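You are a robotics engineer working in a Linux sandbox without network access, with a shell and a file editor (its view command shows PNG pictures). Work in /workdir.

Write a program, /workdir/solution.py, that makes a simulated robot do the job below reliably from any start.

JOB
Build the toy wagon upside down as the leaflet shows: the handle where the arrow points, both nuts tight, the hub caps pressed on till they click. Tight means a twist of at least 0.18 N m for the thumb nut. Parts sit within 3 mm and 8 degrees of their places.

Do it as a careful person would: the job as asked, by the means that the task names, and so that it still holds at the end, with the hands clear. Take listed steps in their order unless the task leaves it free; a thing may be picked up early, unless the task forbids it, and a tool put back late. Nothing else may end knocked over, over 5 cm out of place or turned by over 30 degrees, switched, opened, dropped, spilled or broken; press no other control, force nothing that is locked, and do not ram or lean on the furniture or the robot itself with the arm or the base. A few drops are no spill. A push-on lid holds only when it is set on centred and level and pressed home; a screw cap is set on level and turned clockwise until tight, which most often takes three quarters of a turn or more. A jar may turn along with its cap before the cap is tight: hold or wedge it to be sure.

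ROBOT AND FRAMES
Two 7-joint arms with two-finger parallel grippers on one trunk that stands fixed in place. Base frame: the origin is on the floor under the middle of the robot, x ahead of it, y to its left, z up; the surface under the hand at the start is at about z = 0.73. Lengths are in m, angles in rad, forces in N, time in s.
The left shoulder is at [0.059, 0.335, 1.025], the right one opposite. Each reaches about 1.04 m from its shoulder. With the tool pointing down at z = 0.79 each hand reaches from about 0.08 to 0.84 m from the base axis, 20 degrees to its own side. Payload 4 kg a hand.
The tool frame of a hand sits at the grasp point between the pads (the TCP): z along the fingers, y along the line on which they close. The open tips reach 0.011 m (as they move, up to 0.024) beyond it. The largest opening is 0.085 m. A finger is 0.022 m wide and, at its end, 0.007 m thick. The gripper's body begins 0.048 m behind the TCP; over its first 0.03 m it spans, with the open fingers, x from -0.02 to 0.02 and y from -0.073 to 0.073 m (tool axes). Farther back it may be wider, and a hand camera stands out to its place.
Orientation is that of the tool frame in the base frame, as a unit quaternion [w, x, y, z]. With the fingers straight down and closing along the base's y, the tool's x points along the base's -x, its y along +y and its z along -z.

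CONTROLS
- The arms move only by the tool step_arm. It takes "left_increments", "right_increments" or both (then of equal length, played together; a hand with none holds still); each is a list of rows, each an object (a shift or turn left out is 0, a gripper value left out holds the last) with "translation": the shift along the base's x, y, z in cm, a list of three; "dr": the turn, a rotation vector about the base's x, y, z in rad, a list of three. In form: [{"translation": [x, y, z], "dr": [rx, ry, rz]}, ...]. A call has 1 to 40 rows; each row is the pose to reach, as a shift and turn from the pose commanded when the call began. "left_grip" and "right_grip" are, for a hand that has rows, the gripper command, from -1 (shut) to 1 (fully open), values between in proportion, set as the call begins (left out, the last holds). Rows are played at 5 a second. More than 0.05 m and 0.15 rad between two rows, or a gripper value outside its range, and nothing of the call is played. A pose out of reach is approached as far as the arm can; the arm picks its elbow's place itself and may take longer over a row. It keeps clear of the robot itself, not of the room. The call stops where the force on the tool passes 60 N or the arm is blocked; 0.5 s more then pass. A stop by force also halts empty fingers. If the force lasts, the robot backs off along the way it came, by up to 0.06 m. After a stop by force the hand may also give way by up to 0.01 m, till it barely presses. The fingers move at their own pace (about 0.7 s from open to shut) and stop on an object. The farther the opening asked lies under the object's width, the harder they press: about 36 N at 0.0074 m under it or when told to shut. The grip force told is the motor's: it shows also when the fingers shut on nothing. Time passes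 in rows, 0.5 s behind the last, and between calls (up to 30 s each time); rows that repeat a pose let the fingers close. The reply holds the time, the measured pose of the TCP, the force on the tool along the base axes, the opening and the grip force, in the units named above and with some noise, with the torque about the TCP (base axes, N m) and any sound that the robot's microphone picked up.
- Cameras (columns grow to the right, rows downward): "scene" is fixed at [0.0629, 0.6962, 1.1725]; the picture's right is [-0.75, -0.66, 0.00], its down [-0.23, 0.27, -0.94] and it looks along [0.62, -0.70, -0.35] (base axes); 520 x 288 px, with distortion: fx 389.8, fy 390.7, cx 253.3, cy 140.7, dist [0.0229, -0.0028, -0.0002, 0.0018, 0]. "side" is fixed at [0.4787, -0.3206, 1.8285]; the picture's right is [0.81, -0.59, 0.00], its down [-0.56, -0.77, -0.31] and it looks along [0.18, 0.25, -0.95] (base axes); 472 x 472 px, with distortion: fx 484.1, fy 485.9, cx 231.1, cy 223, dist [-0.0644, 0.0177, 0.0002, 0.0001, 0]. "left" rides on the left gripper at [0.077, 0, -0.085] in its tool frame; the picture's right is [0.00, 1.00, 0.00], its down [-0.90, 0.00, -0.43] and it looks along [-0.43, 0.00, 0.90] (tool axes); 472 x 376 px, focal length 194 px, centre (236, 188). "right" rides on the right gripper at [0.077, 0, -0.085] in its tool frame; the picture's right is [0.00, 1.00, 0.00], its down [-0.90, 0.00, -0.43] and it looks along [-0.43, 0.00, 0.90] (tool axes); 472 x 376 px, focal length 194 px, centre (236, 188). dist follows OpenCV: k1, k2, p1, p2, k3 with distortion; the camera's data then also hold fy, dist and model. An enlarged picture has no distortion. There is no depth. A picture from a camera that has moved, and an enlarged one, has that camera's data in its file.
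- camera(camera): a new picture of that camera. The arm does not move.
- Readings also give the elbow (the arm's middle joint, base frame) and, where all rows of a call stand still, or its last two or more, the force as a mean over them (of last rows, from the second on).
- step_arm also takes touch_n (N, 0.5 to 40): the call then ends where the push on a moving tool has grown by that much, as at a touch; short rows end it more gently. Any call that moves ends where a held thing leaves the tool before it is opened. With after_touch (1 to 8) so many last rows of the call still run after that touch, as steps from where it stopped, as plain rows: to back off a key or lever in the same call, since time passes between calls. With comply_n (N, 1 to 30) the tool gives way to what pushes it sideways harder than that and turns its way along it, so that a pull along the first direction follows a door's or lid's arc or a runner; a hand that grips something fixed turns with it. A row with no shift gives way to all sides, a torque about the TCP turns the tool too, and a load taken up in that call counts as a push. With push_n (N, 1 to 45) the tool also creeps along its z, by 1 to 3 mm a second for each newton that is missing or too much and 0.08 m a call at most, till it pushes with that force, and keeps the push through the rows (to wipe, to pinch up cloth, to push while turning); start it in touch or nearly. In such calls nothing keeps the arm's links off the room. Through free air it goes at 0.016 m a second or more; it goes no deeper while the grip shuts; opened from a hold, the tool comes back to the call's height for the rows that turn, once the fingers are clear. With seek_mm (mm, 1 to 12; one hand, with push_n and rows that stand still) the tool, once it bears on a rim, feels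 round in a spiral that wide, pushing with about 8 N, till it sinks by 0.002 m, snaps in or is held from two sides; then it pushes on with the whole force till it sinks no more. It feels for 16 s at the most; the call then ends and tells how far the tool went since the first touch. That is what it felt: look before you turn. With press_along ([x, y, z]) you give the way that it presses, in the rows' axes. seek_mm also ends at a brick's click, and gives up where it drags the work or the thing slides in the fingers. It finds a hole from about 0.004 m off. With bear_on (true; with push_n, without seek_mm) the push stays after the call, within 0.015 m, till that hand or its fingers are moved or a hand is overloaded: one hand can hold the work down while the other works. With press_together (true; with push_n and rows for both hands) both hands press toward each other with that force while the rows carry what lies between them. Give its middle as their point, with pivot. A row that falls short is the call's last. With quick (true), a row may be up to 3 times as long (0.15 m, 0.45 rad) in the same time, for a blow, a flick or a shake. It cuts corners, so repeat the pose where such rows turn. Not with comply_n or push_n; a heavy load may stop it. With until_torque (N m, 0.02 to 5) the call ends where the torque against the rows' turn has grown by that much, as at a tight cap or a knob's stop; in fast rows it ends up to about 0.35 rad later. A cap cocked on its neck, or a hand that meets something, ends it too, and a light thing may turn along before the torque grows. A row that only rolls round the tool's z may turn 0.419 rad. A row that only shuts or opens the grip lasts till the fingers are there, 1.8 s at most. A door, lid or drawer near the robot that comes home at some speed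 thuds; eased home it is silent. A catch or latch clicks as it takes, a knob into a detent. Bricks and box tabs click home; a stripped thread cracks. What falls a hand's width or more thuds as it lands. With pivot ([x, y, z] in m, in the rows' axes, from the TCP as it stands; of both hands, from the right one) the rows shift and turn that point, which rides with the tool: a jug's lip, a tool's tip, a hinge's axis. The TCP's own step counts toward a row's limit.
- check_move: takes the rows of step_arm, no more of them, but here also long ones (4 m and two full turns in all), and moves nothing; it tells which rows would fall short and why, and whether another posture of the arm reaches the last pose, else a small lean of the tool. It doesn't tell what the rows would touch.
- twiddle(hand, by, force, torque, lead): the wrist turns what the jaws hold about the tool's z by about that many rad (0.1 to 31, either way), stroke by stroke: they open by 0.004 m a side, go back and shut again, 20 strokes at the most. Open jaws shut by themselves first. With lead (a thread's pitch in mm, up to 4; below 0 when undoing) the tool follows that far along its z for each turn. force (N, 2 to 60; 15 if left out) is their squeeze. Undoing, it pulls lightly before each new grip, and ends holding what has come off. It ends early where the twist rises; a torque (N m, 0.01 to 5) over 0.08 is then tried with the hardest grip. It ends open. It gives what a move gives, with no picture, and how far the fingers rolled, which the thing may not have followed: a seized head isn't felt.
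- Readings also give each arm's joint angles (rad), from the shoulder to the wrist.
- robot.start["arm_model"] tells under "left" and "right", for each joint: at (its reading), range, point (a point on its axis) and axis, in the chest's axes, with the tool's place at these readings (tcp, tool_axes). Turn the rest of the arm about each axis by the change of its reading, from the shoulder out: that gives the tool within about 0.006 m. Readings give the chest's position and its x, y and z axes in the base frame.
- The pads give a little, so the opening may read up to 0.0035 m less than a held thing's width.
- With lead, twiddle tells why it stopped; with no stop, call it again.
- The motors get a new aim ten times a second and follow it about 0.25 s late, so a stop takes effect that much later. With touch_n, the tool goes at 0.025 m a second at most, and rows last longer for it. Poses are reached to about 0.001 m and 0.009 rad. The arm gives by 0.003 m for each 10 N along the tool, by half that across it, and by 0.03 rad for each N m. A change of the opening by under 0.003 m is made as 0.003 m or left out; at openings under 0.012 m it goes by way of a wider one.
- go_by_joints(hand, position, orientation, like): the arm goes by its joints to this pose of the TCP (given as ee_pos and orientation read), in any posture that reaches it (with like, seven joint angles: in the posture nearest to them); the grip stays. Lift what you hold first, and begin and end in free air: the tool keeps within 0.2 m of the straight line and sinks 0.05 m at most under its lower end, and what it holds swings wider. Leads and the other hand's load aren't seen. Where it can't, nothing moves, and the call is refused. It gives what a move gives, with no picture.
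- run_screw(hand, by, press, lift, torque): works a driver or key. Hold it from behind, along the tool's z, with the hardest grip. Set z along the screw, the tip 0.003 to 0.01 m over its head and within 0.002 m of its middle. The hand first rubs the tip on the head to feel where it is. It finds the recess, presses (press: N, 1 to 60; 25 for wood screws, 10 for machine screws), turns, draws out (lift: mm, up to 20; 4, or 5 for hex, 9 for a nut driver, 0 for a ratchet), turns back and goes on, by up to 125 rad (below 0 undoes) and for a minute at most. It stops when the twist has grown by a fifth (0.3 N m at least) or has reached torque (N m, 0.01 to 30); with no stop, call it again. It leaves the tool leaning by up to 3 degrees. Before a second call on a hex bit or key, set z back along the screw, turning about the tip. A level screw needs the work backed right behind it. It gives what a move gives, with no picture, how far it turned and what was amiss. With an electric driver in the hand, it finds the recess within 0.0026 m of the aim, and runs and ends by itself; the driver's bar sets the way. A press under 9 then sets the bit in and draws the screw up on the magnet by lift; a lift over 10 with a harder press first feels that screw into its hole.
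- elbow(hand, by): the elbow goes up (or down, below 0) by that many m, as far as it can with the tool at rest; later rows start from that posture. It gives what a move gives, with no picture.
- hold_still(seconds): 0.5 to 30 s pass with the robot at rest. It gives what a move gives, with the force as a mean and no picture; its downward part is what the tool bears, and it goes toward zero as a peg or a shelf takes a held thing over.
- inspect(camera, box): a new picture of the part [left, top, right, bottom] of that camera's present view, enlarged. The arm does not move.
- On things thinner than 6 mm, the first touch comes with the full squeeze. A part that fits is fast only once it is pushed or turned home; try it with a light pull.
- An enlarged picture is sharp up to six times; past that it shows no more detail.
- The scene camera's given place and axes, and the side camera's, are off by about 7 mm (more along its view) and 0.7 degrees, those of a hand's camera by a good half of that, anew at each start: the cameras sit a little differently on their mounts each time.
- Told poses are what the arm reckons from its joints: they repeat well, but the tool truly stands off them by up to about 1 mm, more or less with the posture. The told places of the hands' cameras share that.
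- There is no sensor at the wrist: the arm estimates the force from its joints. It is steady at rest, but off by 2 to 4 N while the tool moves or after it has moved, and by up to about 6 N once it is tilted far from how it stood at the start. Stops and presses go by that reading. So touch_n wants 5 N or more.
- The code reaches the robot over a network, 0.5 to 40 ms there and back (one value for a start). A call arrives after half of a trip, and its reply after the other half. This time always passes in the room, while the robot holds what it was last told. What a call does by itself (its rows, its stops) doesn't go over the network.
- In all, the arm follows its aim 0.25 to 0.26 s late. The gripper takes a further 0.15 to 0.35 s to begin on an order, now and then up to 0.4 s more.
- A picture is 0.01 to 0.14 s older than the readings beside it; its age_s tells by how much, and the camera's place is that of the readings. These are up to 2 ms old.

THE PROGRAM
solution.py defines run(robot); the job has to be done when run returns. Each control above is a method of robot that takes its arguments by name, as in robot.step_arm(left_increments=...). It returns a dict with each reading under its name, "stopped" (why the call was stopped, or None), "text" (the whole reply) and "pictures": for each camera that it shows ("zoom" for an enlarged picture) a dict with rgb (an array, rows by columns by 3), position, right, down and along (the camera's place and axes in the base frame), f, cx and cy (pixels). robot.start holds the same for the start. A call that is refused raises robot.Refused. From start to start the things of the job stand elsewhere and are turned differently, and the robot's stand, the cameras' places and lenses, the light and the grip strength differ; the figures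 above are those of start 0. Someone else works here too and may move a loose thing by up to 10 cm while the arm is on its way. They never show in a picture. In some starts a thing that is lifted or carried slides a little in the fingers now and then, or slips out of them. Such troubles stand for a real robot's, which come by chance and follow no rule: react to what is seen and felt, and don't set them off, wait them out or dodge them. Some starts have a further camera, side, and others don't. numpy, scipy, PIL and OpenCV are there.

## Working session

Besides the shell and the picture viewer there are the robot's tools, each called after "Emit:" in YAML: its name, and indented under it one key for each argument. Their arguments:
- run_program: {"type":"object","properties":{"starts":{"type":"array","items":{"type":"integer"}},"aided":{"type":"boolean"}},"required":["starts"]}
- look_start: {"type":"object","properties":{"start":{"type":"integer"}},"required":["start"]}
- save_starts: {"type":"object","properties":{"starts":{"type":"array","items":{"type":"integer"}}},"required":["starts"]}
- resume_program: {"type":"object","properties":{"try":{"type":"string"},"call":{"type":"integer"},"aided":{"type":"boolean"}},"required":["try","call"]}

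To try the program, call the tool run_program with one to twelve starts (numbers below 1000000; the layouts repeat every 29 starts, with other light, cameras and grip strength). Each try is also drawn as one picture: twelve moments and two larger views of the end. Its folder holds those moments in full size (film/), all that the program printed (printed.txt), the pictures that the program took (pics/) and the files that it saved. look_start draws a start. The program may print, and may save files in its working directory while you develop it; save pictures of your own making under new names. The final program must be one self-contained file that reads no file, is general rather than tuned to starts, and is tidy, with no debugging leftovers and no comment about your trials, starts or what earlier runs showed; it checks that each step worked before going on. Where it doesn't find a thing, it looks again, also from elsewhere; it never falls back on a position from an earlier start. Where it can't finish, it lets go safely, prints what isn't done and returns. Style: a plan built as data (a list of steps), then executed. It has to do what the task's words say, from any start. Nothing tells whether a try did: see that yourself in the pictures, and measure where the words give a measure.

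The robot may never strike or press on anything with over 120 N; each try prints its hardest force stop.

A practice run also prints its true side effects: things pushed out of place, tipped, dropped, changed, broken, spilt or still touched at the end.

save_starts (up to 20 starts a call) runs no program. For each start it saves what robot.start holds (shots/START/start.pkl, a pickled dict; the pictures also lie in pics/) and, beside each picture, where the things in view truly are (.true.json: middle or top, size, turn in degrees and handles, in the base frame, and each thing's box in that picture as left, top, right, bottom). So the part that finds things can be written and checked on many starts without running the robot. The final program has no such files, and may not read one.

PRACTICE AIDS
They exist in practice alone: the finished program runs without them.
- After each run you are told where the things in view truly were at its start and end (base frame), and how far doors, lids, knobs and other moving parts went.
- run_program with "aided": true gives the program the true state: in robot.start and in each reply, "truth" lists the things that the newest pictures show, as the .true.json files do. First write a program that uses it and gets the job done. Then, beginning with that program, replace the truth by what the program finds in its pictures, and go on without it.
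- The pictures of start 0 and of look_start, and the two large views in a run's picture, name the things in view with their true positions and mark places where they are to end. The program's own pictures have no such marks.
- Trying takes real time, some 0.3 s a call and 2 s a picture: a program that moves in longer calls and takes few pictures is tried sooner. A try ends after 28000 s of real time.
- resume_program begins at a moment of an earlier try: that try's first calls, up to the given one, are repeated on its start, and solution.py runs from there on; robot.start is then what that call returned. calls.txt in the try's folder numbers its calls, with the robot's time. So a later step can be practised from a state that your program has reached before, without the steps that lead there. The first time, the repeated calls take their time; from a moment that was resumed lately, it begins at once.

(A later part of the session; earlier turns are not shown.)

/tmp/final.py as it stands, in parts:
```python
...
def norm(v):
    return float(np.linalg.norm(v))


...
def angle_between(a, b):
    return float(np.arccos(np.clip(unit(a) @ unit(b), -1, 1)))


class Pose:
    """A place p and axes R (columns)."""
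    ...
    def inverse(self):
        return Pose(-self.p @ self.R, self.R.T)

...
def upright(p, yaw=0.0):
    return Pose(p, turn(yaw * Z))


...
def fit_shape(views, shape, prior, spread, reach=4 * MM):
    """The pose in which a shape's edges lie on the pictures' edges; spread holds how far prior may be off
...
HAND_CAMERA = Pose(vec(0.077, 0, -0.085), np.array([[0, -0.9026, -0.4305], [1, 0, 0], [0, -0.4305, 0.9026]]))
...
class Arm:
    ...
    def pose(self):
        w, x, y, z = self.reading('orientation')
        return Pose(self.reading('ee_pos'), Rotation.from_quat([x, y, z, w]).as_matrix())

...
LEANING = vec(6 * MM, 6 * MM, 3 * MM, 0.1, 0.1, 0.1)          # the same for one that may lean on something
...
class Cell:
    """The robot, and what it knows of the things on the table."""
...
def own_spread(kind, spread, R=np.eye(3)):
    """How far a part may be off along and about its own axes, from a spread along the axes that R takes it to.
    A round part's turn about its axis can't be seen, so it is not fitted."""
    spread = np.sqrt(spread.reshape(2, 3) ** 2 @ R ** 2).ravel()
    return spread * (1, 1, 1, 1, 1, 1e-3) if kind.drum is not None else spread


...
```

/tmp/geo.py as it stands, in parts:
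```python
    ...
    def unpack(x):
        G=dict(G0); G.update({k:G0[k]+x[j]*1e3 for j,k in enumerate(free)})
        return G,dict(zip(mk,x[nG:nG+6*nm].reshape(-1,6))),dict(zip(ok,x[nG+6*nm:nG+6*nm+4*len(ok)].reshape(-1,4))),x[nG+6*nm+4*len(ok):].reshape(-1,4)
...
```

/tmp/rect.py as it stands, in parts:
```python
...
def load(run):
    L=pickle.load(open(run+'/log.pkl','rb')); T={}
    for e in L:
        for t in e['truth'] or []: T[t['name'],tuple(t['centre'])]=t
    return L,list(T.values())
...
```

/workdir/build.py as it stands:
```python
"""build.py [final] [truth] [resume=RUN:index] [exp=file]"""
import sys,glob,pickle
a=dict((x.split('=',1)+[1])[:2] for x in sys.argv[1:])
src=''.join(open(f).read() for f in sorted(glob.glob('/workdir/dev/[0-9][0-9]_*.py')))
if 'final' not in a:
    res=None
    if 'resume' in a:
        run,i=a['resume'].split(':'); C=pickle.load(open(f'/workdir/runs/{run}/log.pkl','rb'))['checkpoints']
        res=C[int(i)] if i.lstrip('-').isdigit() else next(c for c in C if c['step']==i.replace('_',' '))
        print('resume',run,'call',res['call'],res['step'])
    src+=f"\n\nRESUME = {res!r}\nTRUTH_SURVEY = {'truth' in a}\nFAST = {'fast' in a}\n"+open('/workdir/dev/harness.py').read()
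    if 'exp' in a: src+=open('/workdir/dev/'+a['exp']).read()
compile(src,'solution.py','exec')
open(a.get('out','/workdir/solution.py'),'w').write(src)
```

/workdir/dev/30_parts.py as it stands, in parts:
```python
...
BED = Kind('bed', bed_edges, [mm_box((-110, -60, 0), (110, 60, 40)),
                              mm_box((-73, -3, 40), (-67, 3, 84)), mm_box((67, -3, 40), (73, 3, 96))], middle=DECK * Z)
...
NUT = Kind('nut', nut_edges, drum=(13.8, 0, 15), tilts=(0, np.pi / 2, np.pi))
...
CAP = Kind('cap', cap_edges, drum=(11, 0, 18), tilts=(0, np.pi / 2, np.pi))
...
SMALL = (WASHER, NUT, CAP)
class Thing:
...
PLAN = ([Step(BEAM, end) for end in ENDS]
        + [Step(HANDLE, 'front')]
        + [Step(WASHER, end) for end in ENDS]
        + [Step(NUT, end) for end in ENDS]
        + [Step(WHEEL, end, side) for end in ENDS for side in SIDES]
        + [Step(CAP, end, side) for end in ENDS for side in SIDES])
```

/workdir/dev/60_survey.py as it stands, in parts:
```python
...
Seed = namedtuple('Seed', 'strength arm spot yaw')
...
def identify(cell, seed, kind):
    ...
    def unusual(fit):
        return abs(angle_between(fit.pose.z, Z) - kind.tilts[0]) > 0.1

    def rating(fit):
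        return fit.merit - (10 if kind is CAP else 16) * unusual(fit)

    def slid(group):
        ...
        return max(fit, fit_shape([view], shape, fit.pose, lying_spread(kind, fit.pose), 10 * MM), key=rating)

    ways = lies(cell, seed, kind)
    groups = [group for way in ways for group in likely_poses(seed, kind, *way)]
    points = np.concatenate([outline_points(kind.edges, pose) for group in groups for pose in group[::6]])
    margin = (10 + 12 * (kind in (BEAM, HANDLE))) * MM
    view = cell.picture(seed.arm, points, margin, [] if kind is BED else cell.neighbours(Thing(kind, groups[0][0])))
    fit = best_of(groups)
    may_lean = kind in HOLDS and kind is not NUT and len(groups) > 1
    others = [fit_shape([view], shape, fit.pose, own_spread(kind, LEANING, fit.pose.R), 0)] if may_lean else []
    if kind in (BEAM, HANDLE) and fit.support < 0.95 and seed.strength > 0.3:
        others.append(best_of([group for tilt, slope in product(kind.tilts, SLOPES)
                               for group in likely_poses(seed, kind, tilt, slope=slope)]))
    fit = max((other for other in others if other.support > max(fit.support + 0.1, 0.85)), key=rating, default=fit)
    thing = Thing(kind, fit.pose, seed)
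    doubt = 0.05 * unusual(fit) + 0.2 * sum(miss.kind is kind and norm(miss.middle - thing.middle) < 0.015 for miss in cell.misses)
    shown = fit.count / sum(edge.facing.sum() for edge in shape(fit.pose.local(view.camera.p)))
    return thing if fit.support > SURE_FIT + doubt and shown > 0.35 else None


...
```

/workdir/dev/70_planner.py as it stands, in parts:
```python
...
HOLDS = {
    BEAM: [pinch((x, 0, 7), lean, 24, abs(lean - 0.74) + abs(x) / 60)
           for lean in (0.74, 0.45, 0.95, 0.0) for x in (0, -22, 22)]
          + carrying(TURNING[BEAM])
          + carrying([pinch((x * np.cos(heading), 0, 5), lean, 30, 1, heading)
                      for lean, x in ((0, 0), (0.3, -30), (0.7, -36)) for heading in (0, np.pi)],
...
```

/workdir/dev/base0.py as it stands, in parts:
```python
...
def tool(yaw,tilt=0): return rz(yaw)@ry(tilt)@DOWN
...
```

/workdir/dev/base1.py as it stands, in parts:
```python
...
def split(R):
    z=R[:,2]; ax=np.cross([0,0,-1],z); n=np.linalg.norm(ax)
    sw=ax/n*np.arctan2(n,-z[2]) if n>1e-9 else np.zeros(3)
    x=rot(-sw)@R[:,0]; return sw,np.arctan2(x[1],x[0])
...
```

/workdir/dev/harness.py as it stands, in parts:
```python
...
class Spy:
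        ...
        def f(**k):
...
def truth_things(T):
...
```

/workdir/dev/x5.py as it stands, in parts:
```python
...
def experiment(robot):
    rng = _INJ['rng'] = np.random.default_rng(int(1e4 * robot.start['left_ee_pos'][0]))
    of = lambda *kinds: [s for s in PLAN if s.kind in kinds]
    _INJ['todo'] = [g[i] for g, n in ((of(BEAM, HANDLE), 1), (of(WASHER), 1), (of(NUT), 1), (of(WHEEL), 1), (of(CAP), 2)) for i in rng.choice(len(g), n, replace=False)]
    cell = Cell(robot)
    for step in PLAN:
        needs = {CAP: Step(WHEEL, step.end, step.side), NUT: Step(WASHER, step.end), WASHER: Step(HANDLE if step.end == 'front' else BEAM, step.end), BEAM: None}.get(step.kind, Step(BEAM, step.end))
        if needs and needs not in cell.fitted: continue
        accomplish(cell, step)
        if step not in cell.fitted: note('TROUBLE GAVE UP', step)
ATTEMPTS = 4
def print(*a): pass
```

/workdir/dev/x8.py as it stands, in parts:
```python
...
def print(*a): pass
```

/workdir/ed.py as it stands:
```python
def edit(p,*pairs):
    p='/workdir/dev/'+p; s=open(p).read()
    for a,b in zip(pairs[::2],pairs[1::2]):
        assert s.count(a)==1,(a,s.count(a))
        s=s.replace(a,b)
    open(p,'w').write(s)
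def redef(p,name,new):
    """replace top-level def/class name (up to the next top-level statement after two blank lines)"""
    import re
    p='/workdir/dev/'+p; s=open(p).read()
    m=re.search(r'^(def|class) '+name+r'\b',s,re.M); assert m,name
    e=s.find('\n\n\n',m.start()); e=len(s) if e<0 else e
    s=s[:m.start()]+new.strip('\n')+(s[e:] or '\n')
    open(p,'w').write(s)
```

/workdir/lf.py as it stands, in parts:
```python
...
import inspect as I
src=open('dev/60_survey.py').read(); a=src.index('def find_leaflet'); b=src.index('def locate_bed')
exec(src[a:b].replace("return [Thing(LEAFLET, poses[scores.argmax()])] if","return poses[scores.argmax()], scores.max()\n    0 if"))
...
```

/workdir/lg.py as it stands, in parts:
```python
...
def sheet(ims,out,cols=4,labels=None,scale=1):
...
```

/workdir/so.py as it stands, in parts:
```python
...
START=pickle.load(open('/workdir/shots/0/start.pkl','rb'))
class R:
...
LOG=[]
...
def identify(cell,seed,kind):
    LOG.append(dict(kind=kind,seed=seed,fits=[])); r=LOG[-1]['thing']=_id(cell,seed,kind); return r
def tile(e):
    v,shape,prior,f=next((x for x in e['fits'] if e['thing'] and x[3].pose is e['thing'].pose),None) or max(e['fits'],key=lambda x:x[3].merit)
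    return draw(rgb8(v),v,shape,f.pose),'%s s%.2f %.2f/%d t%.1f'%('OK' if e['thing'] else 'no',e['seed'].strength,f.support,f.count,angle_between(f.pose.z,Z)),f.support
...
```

```bash
cd /workdir && cat > ni.py <<'E'
"""ni.py RUNPREFIX kind: identify again on all stored pictures of a kind, against the truth"""
exec(open('so.py').read().split("#MAIN")[0])
kind=globals()[sys.argv[2].upper()]
def job(f):
    L=pickle.load(open(f,'rb')); out=[]; done=set()
    for i,e in enumerate(L['ids']):
        if e['kind']!=kind.name: continue
        S=[s for s in L['surveys'] if s['call']<=e['call']][-2:]; T=[t for s in S for t in s['truth']]
        old=Thing(kind,Pose(*e['pose'])); C=[t for t in T if t['name'].endswith(kind.name)]
        if not C: continue
        t=min(C,key=lambda t:norm(old.middle-t['centre'])); key=(tuple(t['centre']),tuple(e['view']['told'][0].round(2)),tuple(old.middle.round(2)))
        if key in done: continue
        done.add(key)
        v=unpack(e['view']); cell=Cell(R()); cell.readings=dict(START); arm=cell.arms[0]; tool=v.told*HAND_CAMERA.inverse(); q=Rotation.from_matrix(tool.R).as_quat()
        cell.readings.update(left_ee_pos=tool.p,left_orientation=[q[3],*q[:3]]); cell.picture=lambda *a: v
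        cell.bed=next(x.pose for x in truth_things(T) if x.kind is BED); cell.fitted=[PLAN[j] for j in S[-1]['fitted']]
        cell.things=[Thing(globals()[n.upper()],upright(p,y)) for n,p,y in L['checkpoints'][-1]['fixtures']]
        r=identify(cell,Seed(1,arm,old.middle,old.pose.yaw),kind); im,lab,sup=tile(LOG[-1]); del LOG[:]
        err=lambda x: x and 1000*norm((x.middle-t['centre'])[:2]); tl=lambda x: x and np.degrees(angle_between(x.pose.z,Z))
        out.append(dict(name=f[-11:-8]+' i%d'%i,tt=t['tilt'],there=err(old)<15,old=(e['ok'],err(old),tl(old)),new=(bool(r),err(r),tl(r)),im=im,sup=sup,z=r and 1000*(r.middle[2]-t['centre'][2])))
    return out
import multiprocessing as mp; cv2.setNumThreads(1)
with mp.Pool(2) as P: O=sum(P.map(job,sorted(glob.glob(f'/workdir/runs/{sys.argv[1]}*/log.pkl')),1),[])
good=lambda o,k: o[k][0] and o[k][1]<3 and abs(o[k][2]-o['tt'])<8 if o['there'] else not o[k][0]
for name,sel in (('up',lambda o:o['there'] and o['tt']<8),('side',lambda o:o['there'] and 82<o['tt']<98),('head',lambda o:o['there'] and o['tt']>172),('absent',lambda o:not o['there'])):
    E=[o for o in O if sel(o)]; G=[o for o in E if o['new'][0]]
    print(name,len(E),'old',sum(good(o,'old') for o in E),'new',sum(good(o,'new') for o in E),*([np.percentile([o[k] for o in G],[0,10,50,100]) for k in('sup','z')]+[np.percentile([o['new'][1] for o in G],[50,90,100])] if G else []))
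B=[o for o in O if not good(o,'new')]
for o in B: print(o['name'],o['tt'],np.round(o['old'],1),[x and round(float(x),1) for x in o['new']],'%.2f'%o['sup'])
B=(B+[o for o in O if o['there'] and 82<o['tt']<98][::4])[:12]
sheet([o['im'] for o in B],'/tmp/a.png',4,[o['name']+' %.2f'%o['sup'] for o in B],.85)
E
time python ni.py 033 nut
```

```text
up 65 old 63 new 64 [0.88 0.94 1.   1.  ] [0.49 0.5  0.5  0.52] [0.96 1.89 2.43]
side 51 old 23 new 50 [0.85 0.92 0.98 1.  ] [0.78 0.81 0.82 0.95] [0.82 1.48 2.01]
head 20 old 13 new 14 [0.9  0.92 0.98 1.  ] [0.49 0.49 0.5  0.52] [1.04 1.42 1.75]
absent 48 old 48 new 43 [0.85 0.86 0.91 0.93] [-33.21 -31.99 -26.2   -0.22] [127.77 132.34 134.57]
148 i97 140 [  1.    0.3 180. ] [1.0, 0.3, 180.0] 0.86
150 i54 0 [ 0.   9.9 90. ] [False, None, None] 0.00
151 i58 180 [1.  1.3 0. ] [1.0, 1.3, 0.0] 0.90
154 i60 17 [ 0.   7.5 90. ] [False, None, None] 1.00
154 i61 17 [ 0.   7.6 90. ] [1.0, 3.9, 0.0] 0.78
154 i62 17 [ 0.  21.6  0. ] [1.0, 18.0, 90.0] 0.88
154 i66 17 [  0.  123.6  90. ] [1.0, 129.0, 90.0] 0.93
154 i77 26 [1. 1. 0.] [False, None, None] 0.73
154 i78 26 [ 0.   2.4 90. ] [1.0, 2.4, 90.0] 0.83
154 i84 26 [ 0.   6.7 90. ] [False, None, None] 0.65
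154 i85 26 [ 0.  8. 90.] [False, None, None] 0.73
154 i91 26 [  0.  119.1  90. ] [1.0, 127.8, 90.0] 0.93
154 i101 26 [ 0.  11.2 90. ] [False, None, None] 1.00
154 i112 0 [  0.  134.7  90. ] [1.0, 134.6, 90.0] 0.85
154 i118 26 [ 0.   8.4 90. ] [False, None, None] 0.65
154 i125 26 [  0.  119.3  90. ] [1.0, 126.7, 90.0] 0.91
155 i62 90 [ 0.   7.2 90. ] [False, None, None] 0.72
155 i71 180 [1.  1.3 0. ] [1.0, 1.3, 0.0] 0.92
156 i72 180 [1.  1.1 0. ] [1.0, 1.1, 0.0] 0.94
156 i78 180 [1.  1.4 0. ] [1.0, 1.4, 0.0] 0.93
157 i78 180 [1.  1.6 0. ] [1.0, 1.6, 0.0] 0.92
157 i87 180 [1.  1.2 0. ] [1.0, 1.2, 0.0] 0.91
real	1m38.459s
user	3m5.658s
sys	0m0.799s
```

View /tmp/a.png

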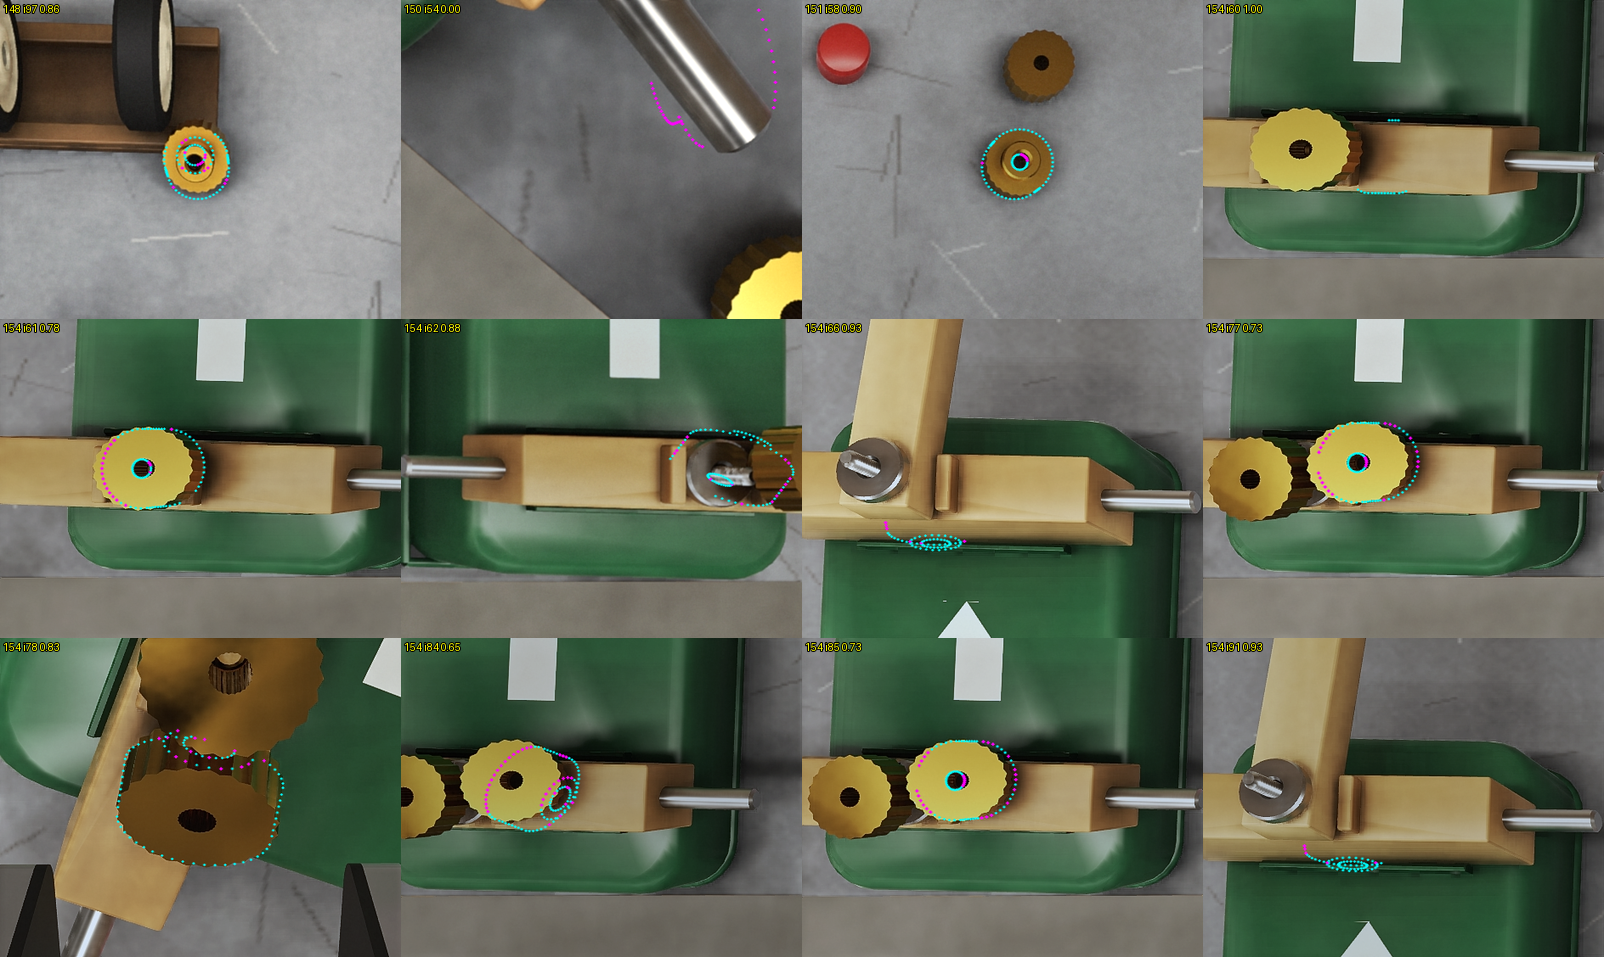

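```bash
cd /workdir && python - <<'E'
from ed import *
edit('60_survey.py','''    may_lean = kind in HOLDS and kind is not NUT and len(groups) > 1
    others = [fit_shape([view], shape, fit.pose, own_spread(kind, LEANING, fit.pose.R), 0)] if may_lean else []
''','''    others = []
    if kind in HOLDS and len(groups) > 1:
        leaning = fit_shape([view], shape, fit.pose, own_spread(kind, LEANING, fit.pose.R), 0)
        others += [leaning] * (kind is not NUT or angle_between(leaning.pose.z, fit.pose.z) > 0.2)
''','''        return fit.merit - (10 if kind is CAP else 16) * unusual(fit)
''','''        return fit.merit - {NUT: 6, CAP: 10}.get(kind, 16) * unusual(fit)
''','''and shown > 0.35 else None''','''and shown > 0.35 + 0.25 * (kind in SMALL and unusual(fit)) else None''')
E
time python ni.py 033 nut
```

```text
up 65 old 63 new 64 [0.88 0.94 1.   1.  ] [0.49 0.5  0.5  0.52] [0.96 1.89 2.43]
side 51 old 23 new 50 [0.85 0.92 0.98 1.  ] [0.78 0.81 0.82 0.95] [0.82 1.48 2.01]
head 20 old 13 new 18 [0.91 0.92 0.98 1.  ] [0.49 0.49 0.51 0.52] [0.76 1.38 1.75]
absent 48 old 48 new 45 [0.88 0.89 0.91 0.93] [-26.2  -26.2  -26.2   -0.22] [126.67 127.55 127.77]
148 i97 140 [  1.    0.3 180. ] [1.0, 0.3, 180.0] 0.86
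150 i54 0 [ 0.   9.9 90. ] [False, None, None] 0.00
154 i60 17 [ 0.   7.5 90. ] [False, None, None] 1.00
154 i61 17 [ 0.   7.6 90. ] [1.0, 3.9, 0.0] 0.78
154 i62 17 [ 0.  21.6  0. ] [1.0, 18.0, 90.0] 0.88
154 i77 26 [1. 1. 0.] [False, None, None] 0.79
154 i78 26 [ 0.   2.4 90. ] [1.0, 2.4, 90.0] 0.83
154 i84 26 [ 0.   6.7 90. ] [False, None, None] 0.66
154 i85 26 [ 0.  8. 90.] [False, None, None] 0.78
154 i91 26 [  0.  119.1  90. ] [1.0, 127.8, 90.0] 0.93
154 i101 26 [ 0.  11.2 90. ] [False, None, None] 1.00
154 i118 26 [ 0.   8.4 90. ] [False, None, None] 0.73
154 i125 26 [  0.  119.3  90. ] [1.0, 126.7, 90.0] 0.91
155 i62 90 [ 0.   7.2 90. ] [False, None, None] 0.72
156 i72 180 [1.  1.1 0. ] [1.0, 1.1, 0.0] 0.94
156 i78 180 [1.  1.4 0. ] [1.0, 1.4, 0.0] 0.93
real	1m43.909s
user	3m14.698s
sys	0m0.651s
```

```bash
cd /workdir && python - <<'E'
from ed import *
edit('60_survey.py','''    if kind in HOLDS and len(groups) > 1:
        leaning = fit_shape([view], shape, fit.pose, own_spread(kind, LEANING, fit.pose.R), 0)
        others += [leaning] * (kind is not NUT or angle_between(leaning.pose.z, fit.pose.z) > 0.2)
''','''    if kind in HOLDS and kind is not NUT and len(groups) > 1:
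        others.append(fit_shape([view], shape, fit.pose, own_spread(kind, LEANING, fit.pose.R), 0))
''')
E
(time python st.py all) 2>&1 | cut -c1-330 | tail -30; python li.py | cut -c1-150
```

```text
bed 44 sup [1. 1. 1.] shown [1. 1. 1.] err [1.21 1.94 2.64]
wheel 88 sup [0.85 0.9  0.99] shown [0.88 0.91 0.93] err [1.46 2.55 3.41]
    near m1 0.67/0.51 t63/90 e109
handle 22 sup [0.97 1.   1.  ] shown [0.94 0.99 1.  ] err [0.82 2.01 2.16]
    near m4 0.75/0.76 t12/0 e308; m4 0.75/0.76 t12/0 e308; m8 0.67/0.66 t28/0 e251; m8 0.69/0.66 t33/0 e250; m13 0.71/0.61 t22/0 e359
beam 43 sup [1. 1. 1.] shown [0.37 0.89 1.  ] err [0.87 1.61 1.95]
    near m8 0.80/0.86 t17/0 e25
cap 88 sup [0.88 0.97 1.  ] shown [0.45 0.8  1.  ] err [1.02 1.47 2.23]
    REJ m2 0.78/1.02 t90/0 e7
    TILT m3 0.88/1.00 t0/88 e1
rack 44 sup [0.78 0.97 0.98] shown [0.45 0.49 0.73] err [0. 0. 0.]
stand 22 sup [0.88 0.91 0.95] shown [0.84 1.   1.  ] err [0. 0. 0.]
nut 44 sup [0.9  0.92 1.  ] shown [0.83 0.83 1.  ] err [1.03 1.67 1.87]
washer 44 sup [0.83 0.87 0.94] shown [0.93 1.   1.  ] err [1.36 2.3  3.04]
    TILT m8 0.94/1.00 t21/170 e1
    near m0 0.83/0.34 t21/0 e221; m1 0.70/0.42 t1/0 e13; m3 0.70/0.69 t0/0 e13; m4 0.95/0.22 t21/0 e339; m5 0.70/0.38 t21/0 e527; m6 1.00/0.24 t21/0 e388; m8 0.78/0.10 t21/0 e495; m9 0.87/0.43 t21/0 e286; m10 0.76/0.39 t21/0 e266; m10 0.88/0.28 t21/0 e308; m10 0.77/0.29 t21/0 e294; m11 0.68/0.81 t0/0 e172; m12 0.87/0.26 t21/0 e6

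real	5m15.072s
user	10m6.497s
sys	0m10.556s
027_start89 OK s0.59 1.00/65 t0.3 4s true [0.632, 0.097, 0.769] -98.0 20 ([0.63, 0.099, 0.772], 82, 19) [(65, 1.0, 20), (65, 1.0, 20), (65, 1.0, 19), 
027_start90 OK s0.30 0.96/98 t1.6 1s true [0.552, 0.117, 0.742] -153.0 90 ([0.551, 0.117, 0.742], 27, 90) [(90, 0.96, 90), (88, 0.95, 90), (80, 0.92, 
027_start93 OK s0.59 0.90/102 t1.6 3s true [0.552, 0.118, 0.742] -30.0 90 ([0.553, 0.118, 0.742], 150, 90) [(82, 0.9, 90), (82, 0.9, 90), (72, 0.95, 9
027_start95 OK s0.55 0.94/90 t1.6 3s true [0.799, 0.02, 0.742] -121.0 90 ([0.799, 0.02, 0.742], -121, 90) [(80, 0.94, 90), (80, 0.94, 90), (62, 0.97, 
027_start92 OK s0.47 0.99/141 t0.3 2s true [0.765, 0.045, 0.759] -66.0 17 ([0.764, 0.045, 0.759], 24, 18) [(139, 0.99, 18), (139, 0.99, 18), (67, 0.8,
027_start96 no s0.29 0.40/105 t0.0 0s true [0.741, -0.014, 0.812] -90.0 9 None [(-21, 0.4, 0), (-27, 0.37, 4), (-63, 0.19, 0), (-96, 0.18, 0)]
027_start97 OK s0.47 0.99/148 t0.3 2s true [0.769, 0.035, 0.757] -53.0 16 ([0.769, 0.035, 0.759], 37, 16) [(146, 0.99, 16), (146, 0.99, 16), (94, 0.84
027_start98 OK s0.54 0.98/148 t0.4 2s true [0.746, 0.079, 0.767] -90.0 24 ([0.745, 0.08, 0.77], 0, 24) [(142, 0.98, 24), (142, 0.98, 24), (66, 0.74, 2
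027_start90 OK s0.79 0.97/80 t3.1 1s true [0.581, -0.224, 0.739] 118.0 180 ([0.582, -0.223, 0.739], 0, 180) [(76, 0.97, 180), (76, 0.97, 180), (68, 0.
```

```bash
cd /workdir && sed -i 's/^ATTEMPTS = 4/ATTEMPTS = 5/' dev/x5.py && sed -i 's/(of(NUT), 1)/(of(NUT), 2)/' dev/x5.py && python build.py fast exp=x5.py
```

```text
(no output)
```

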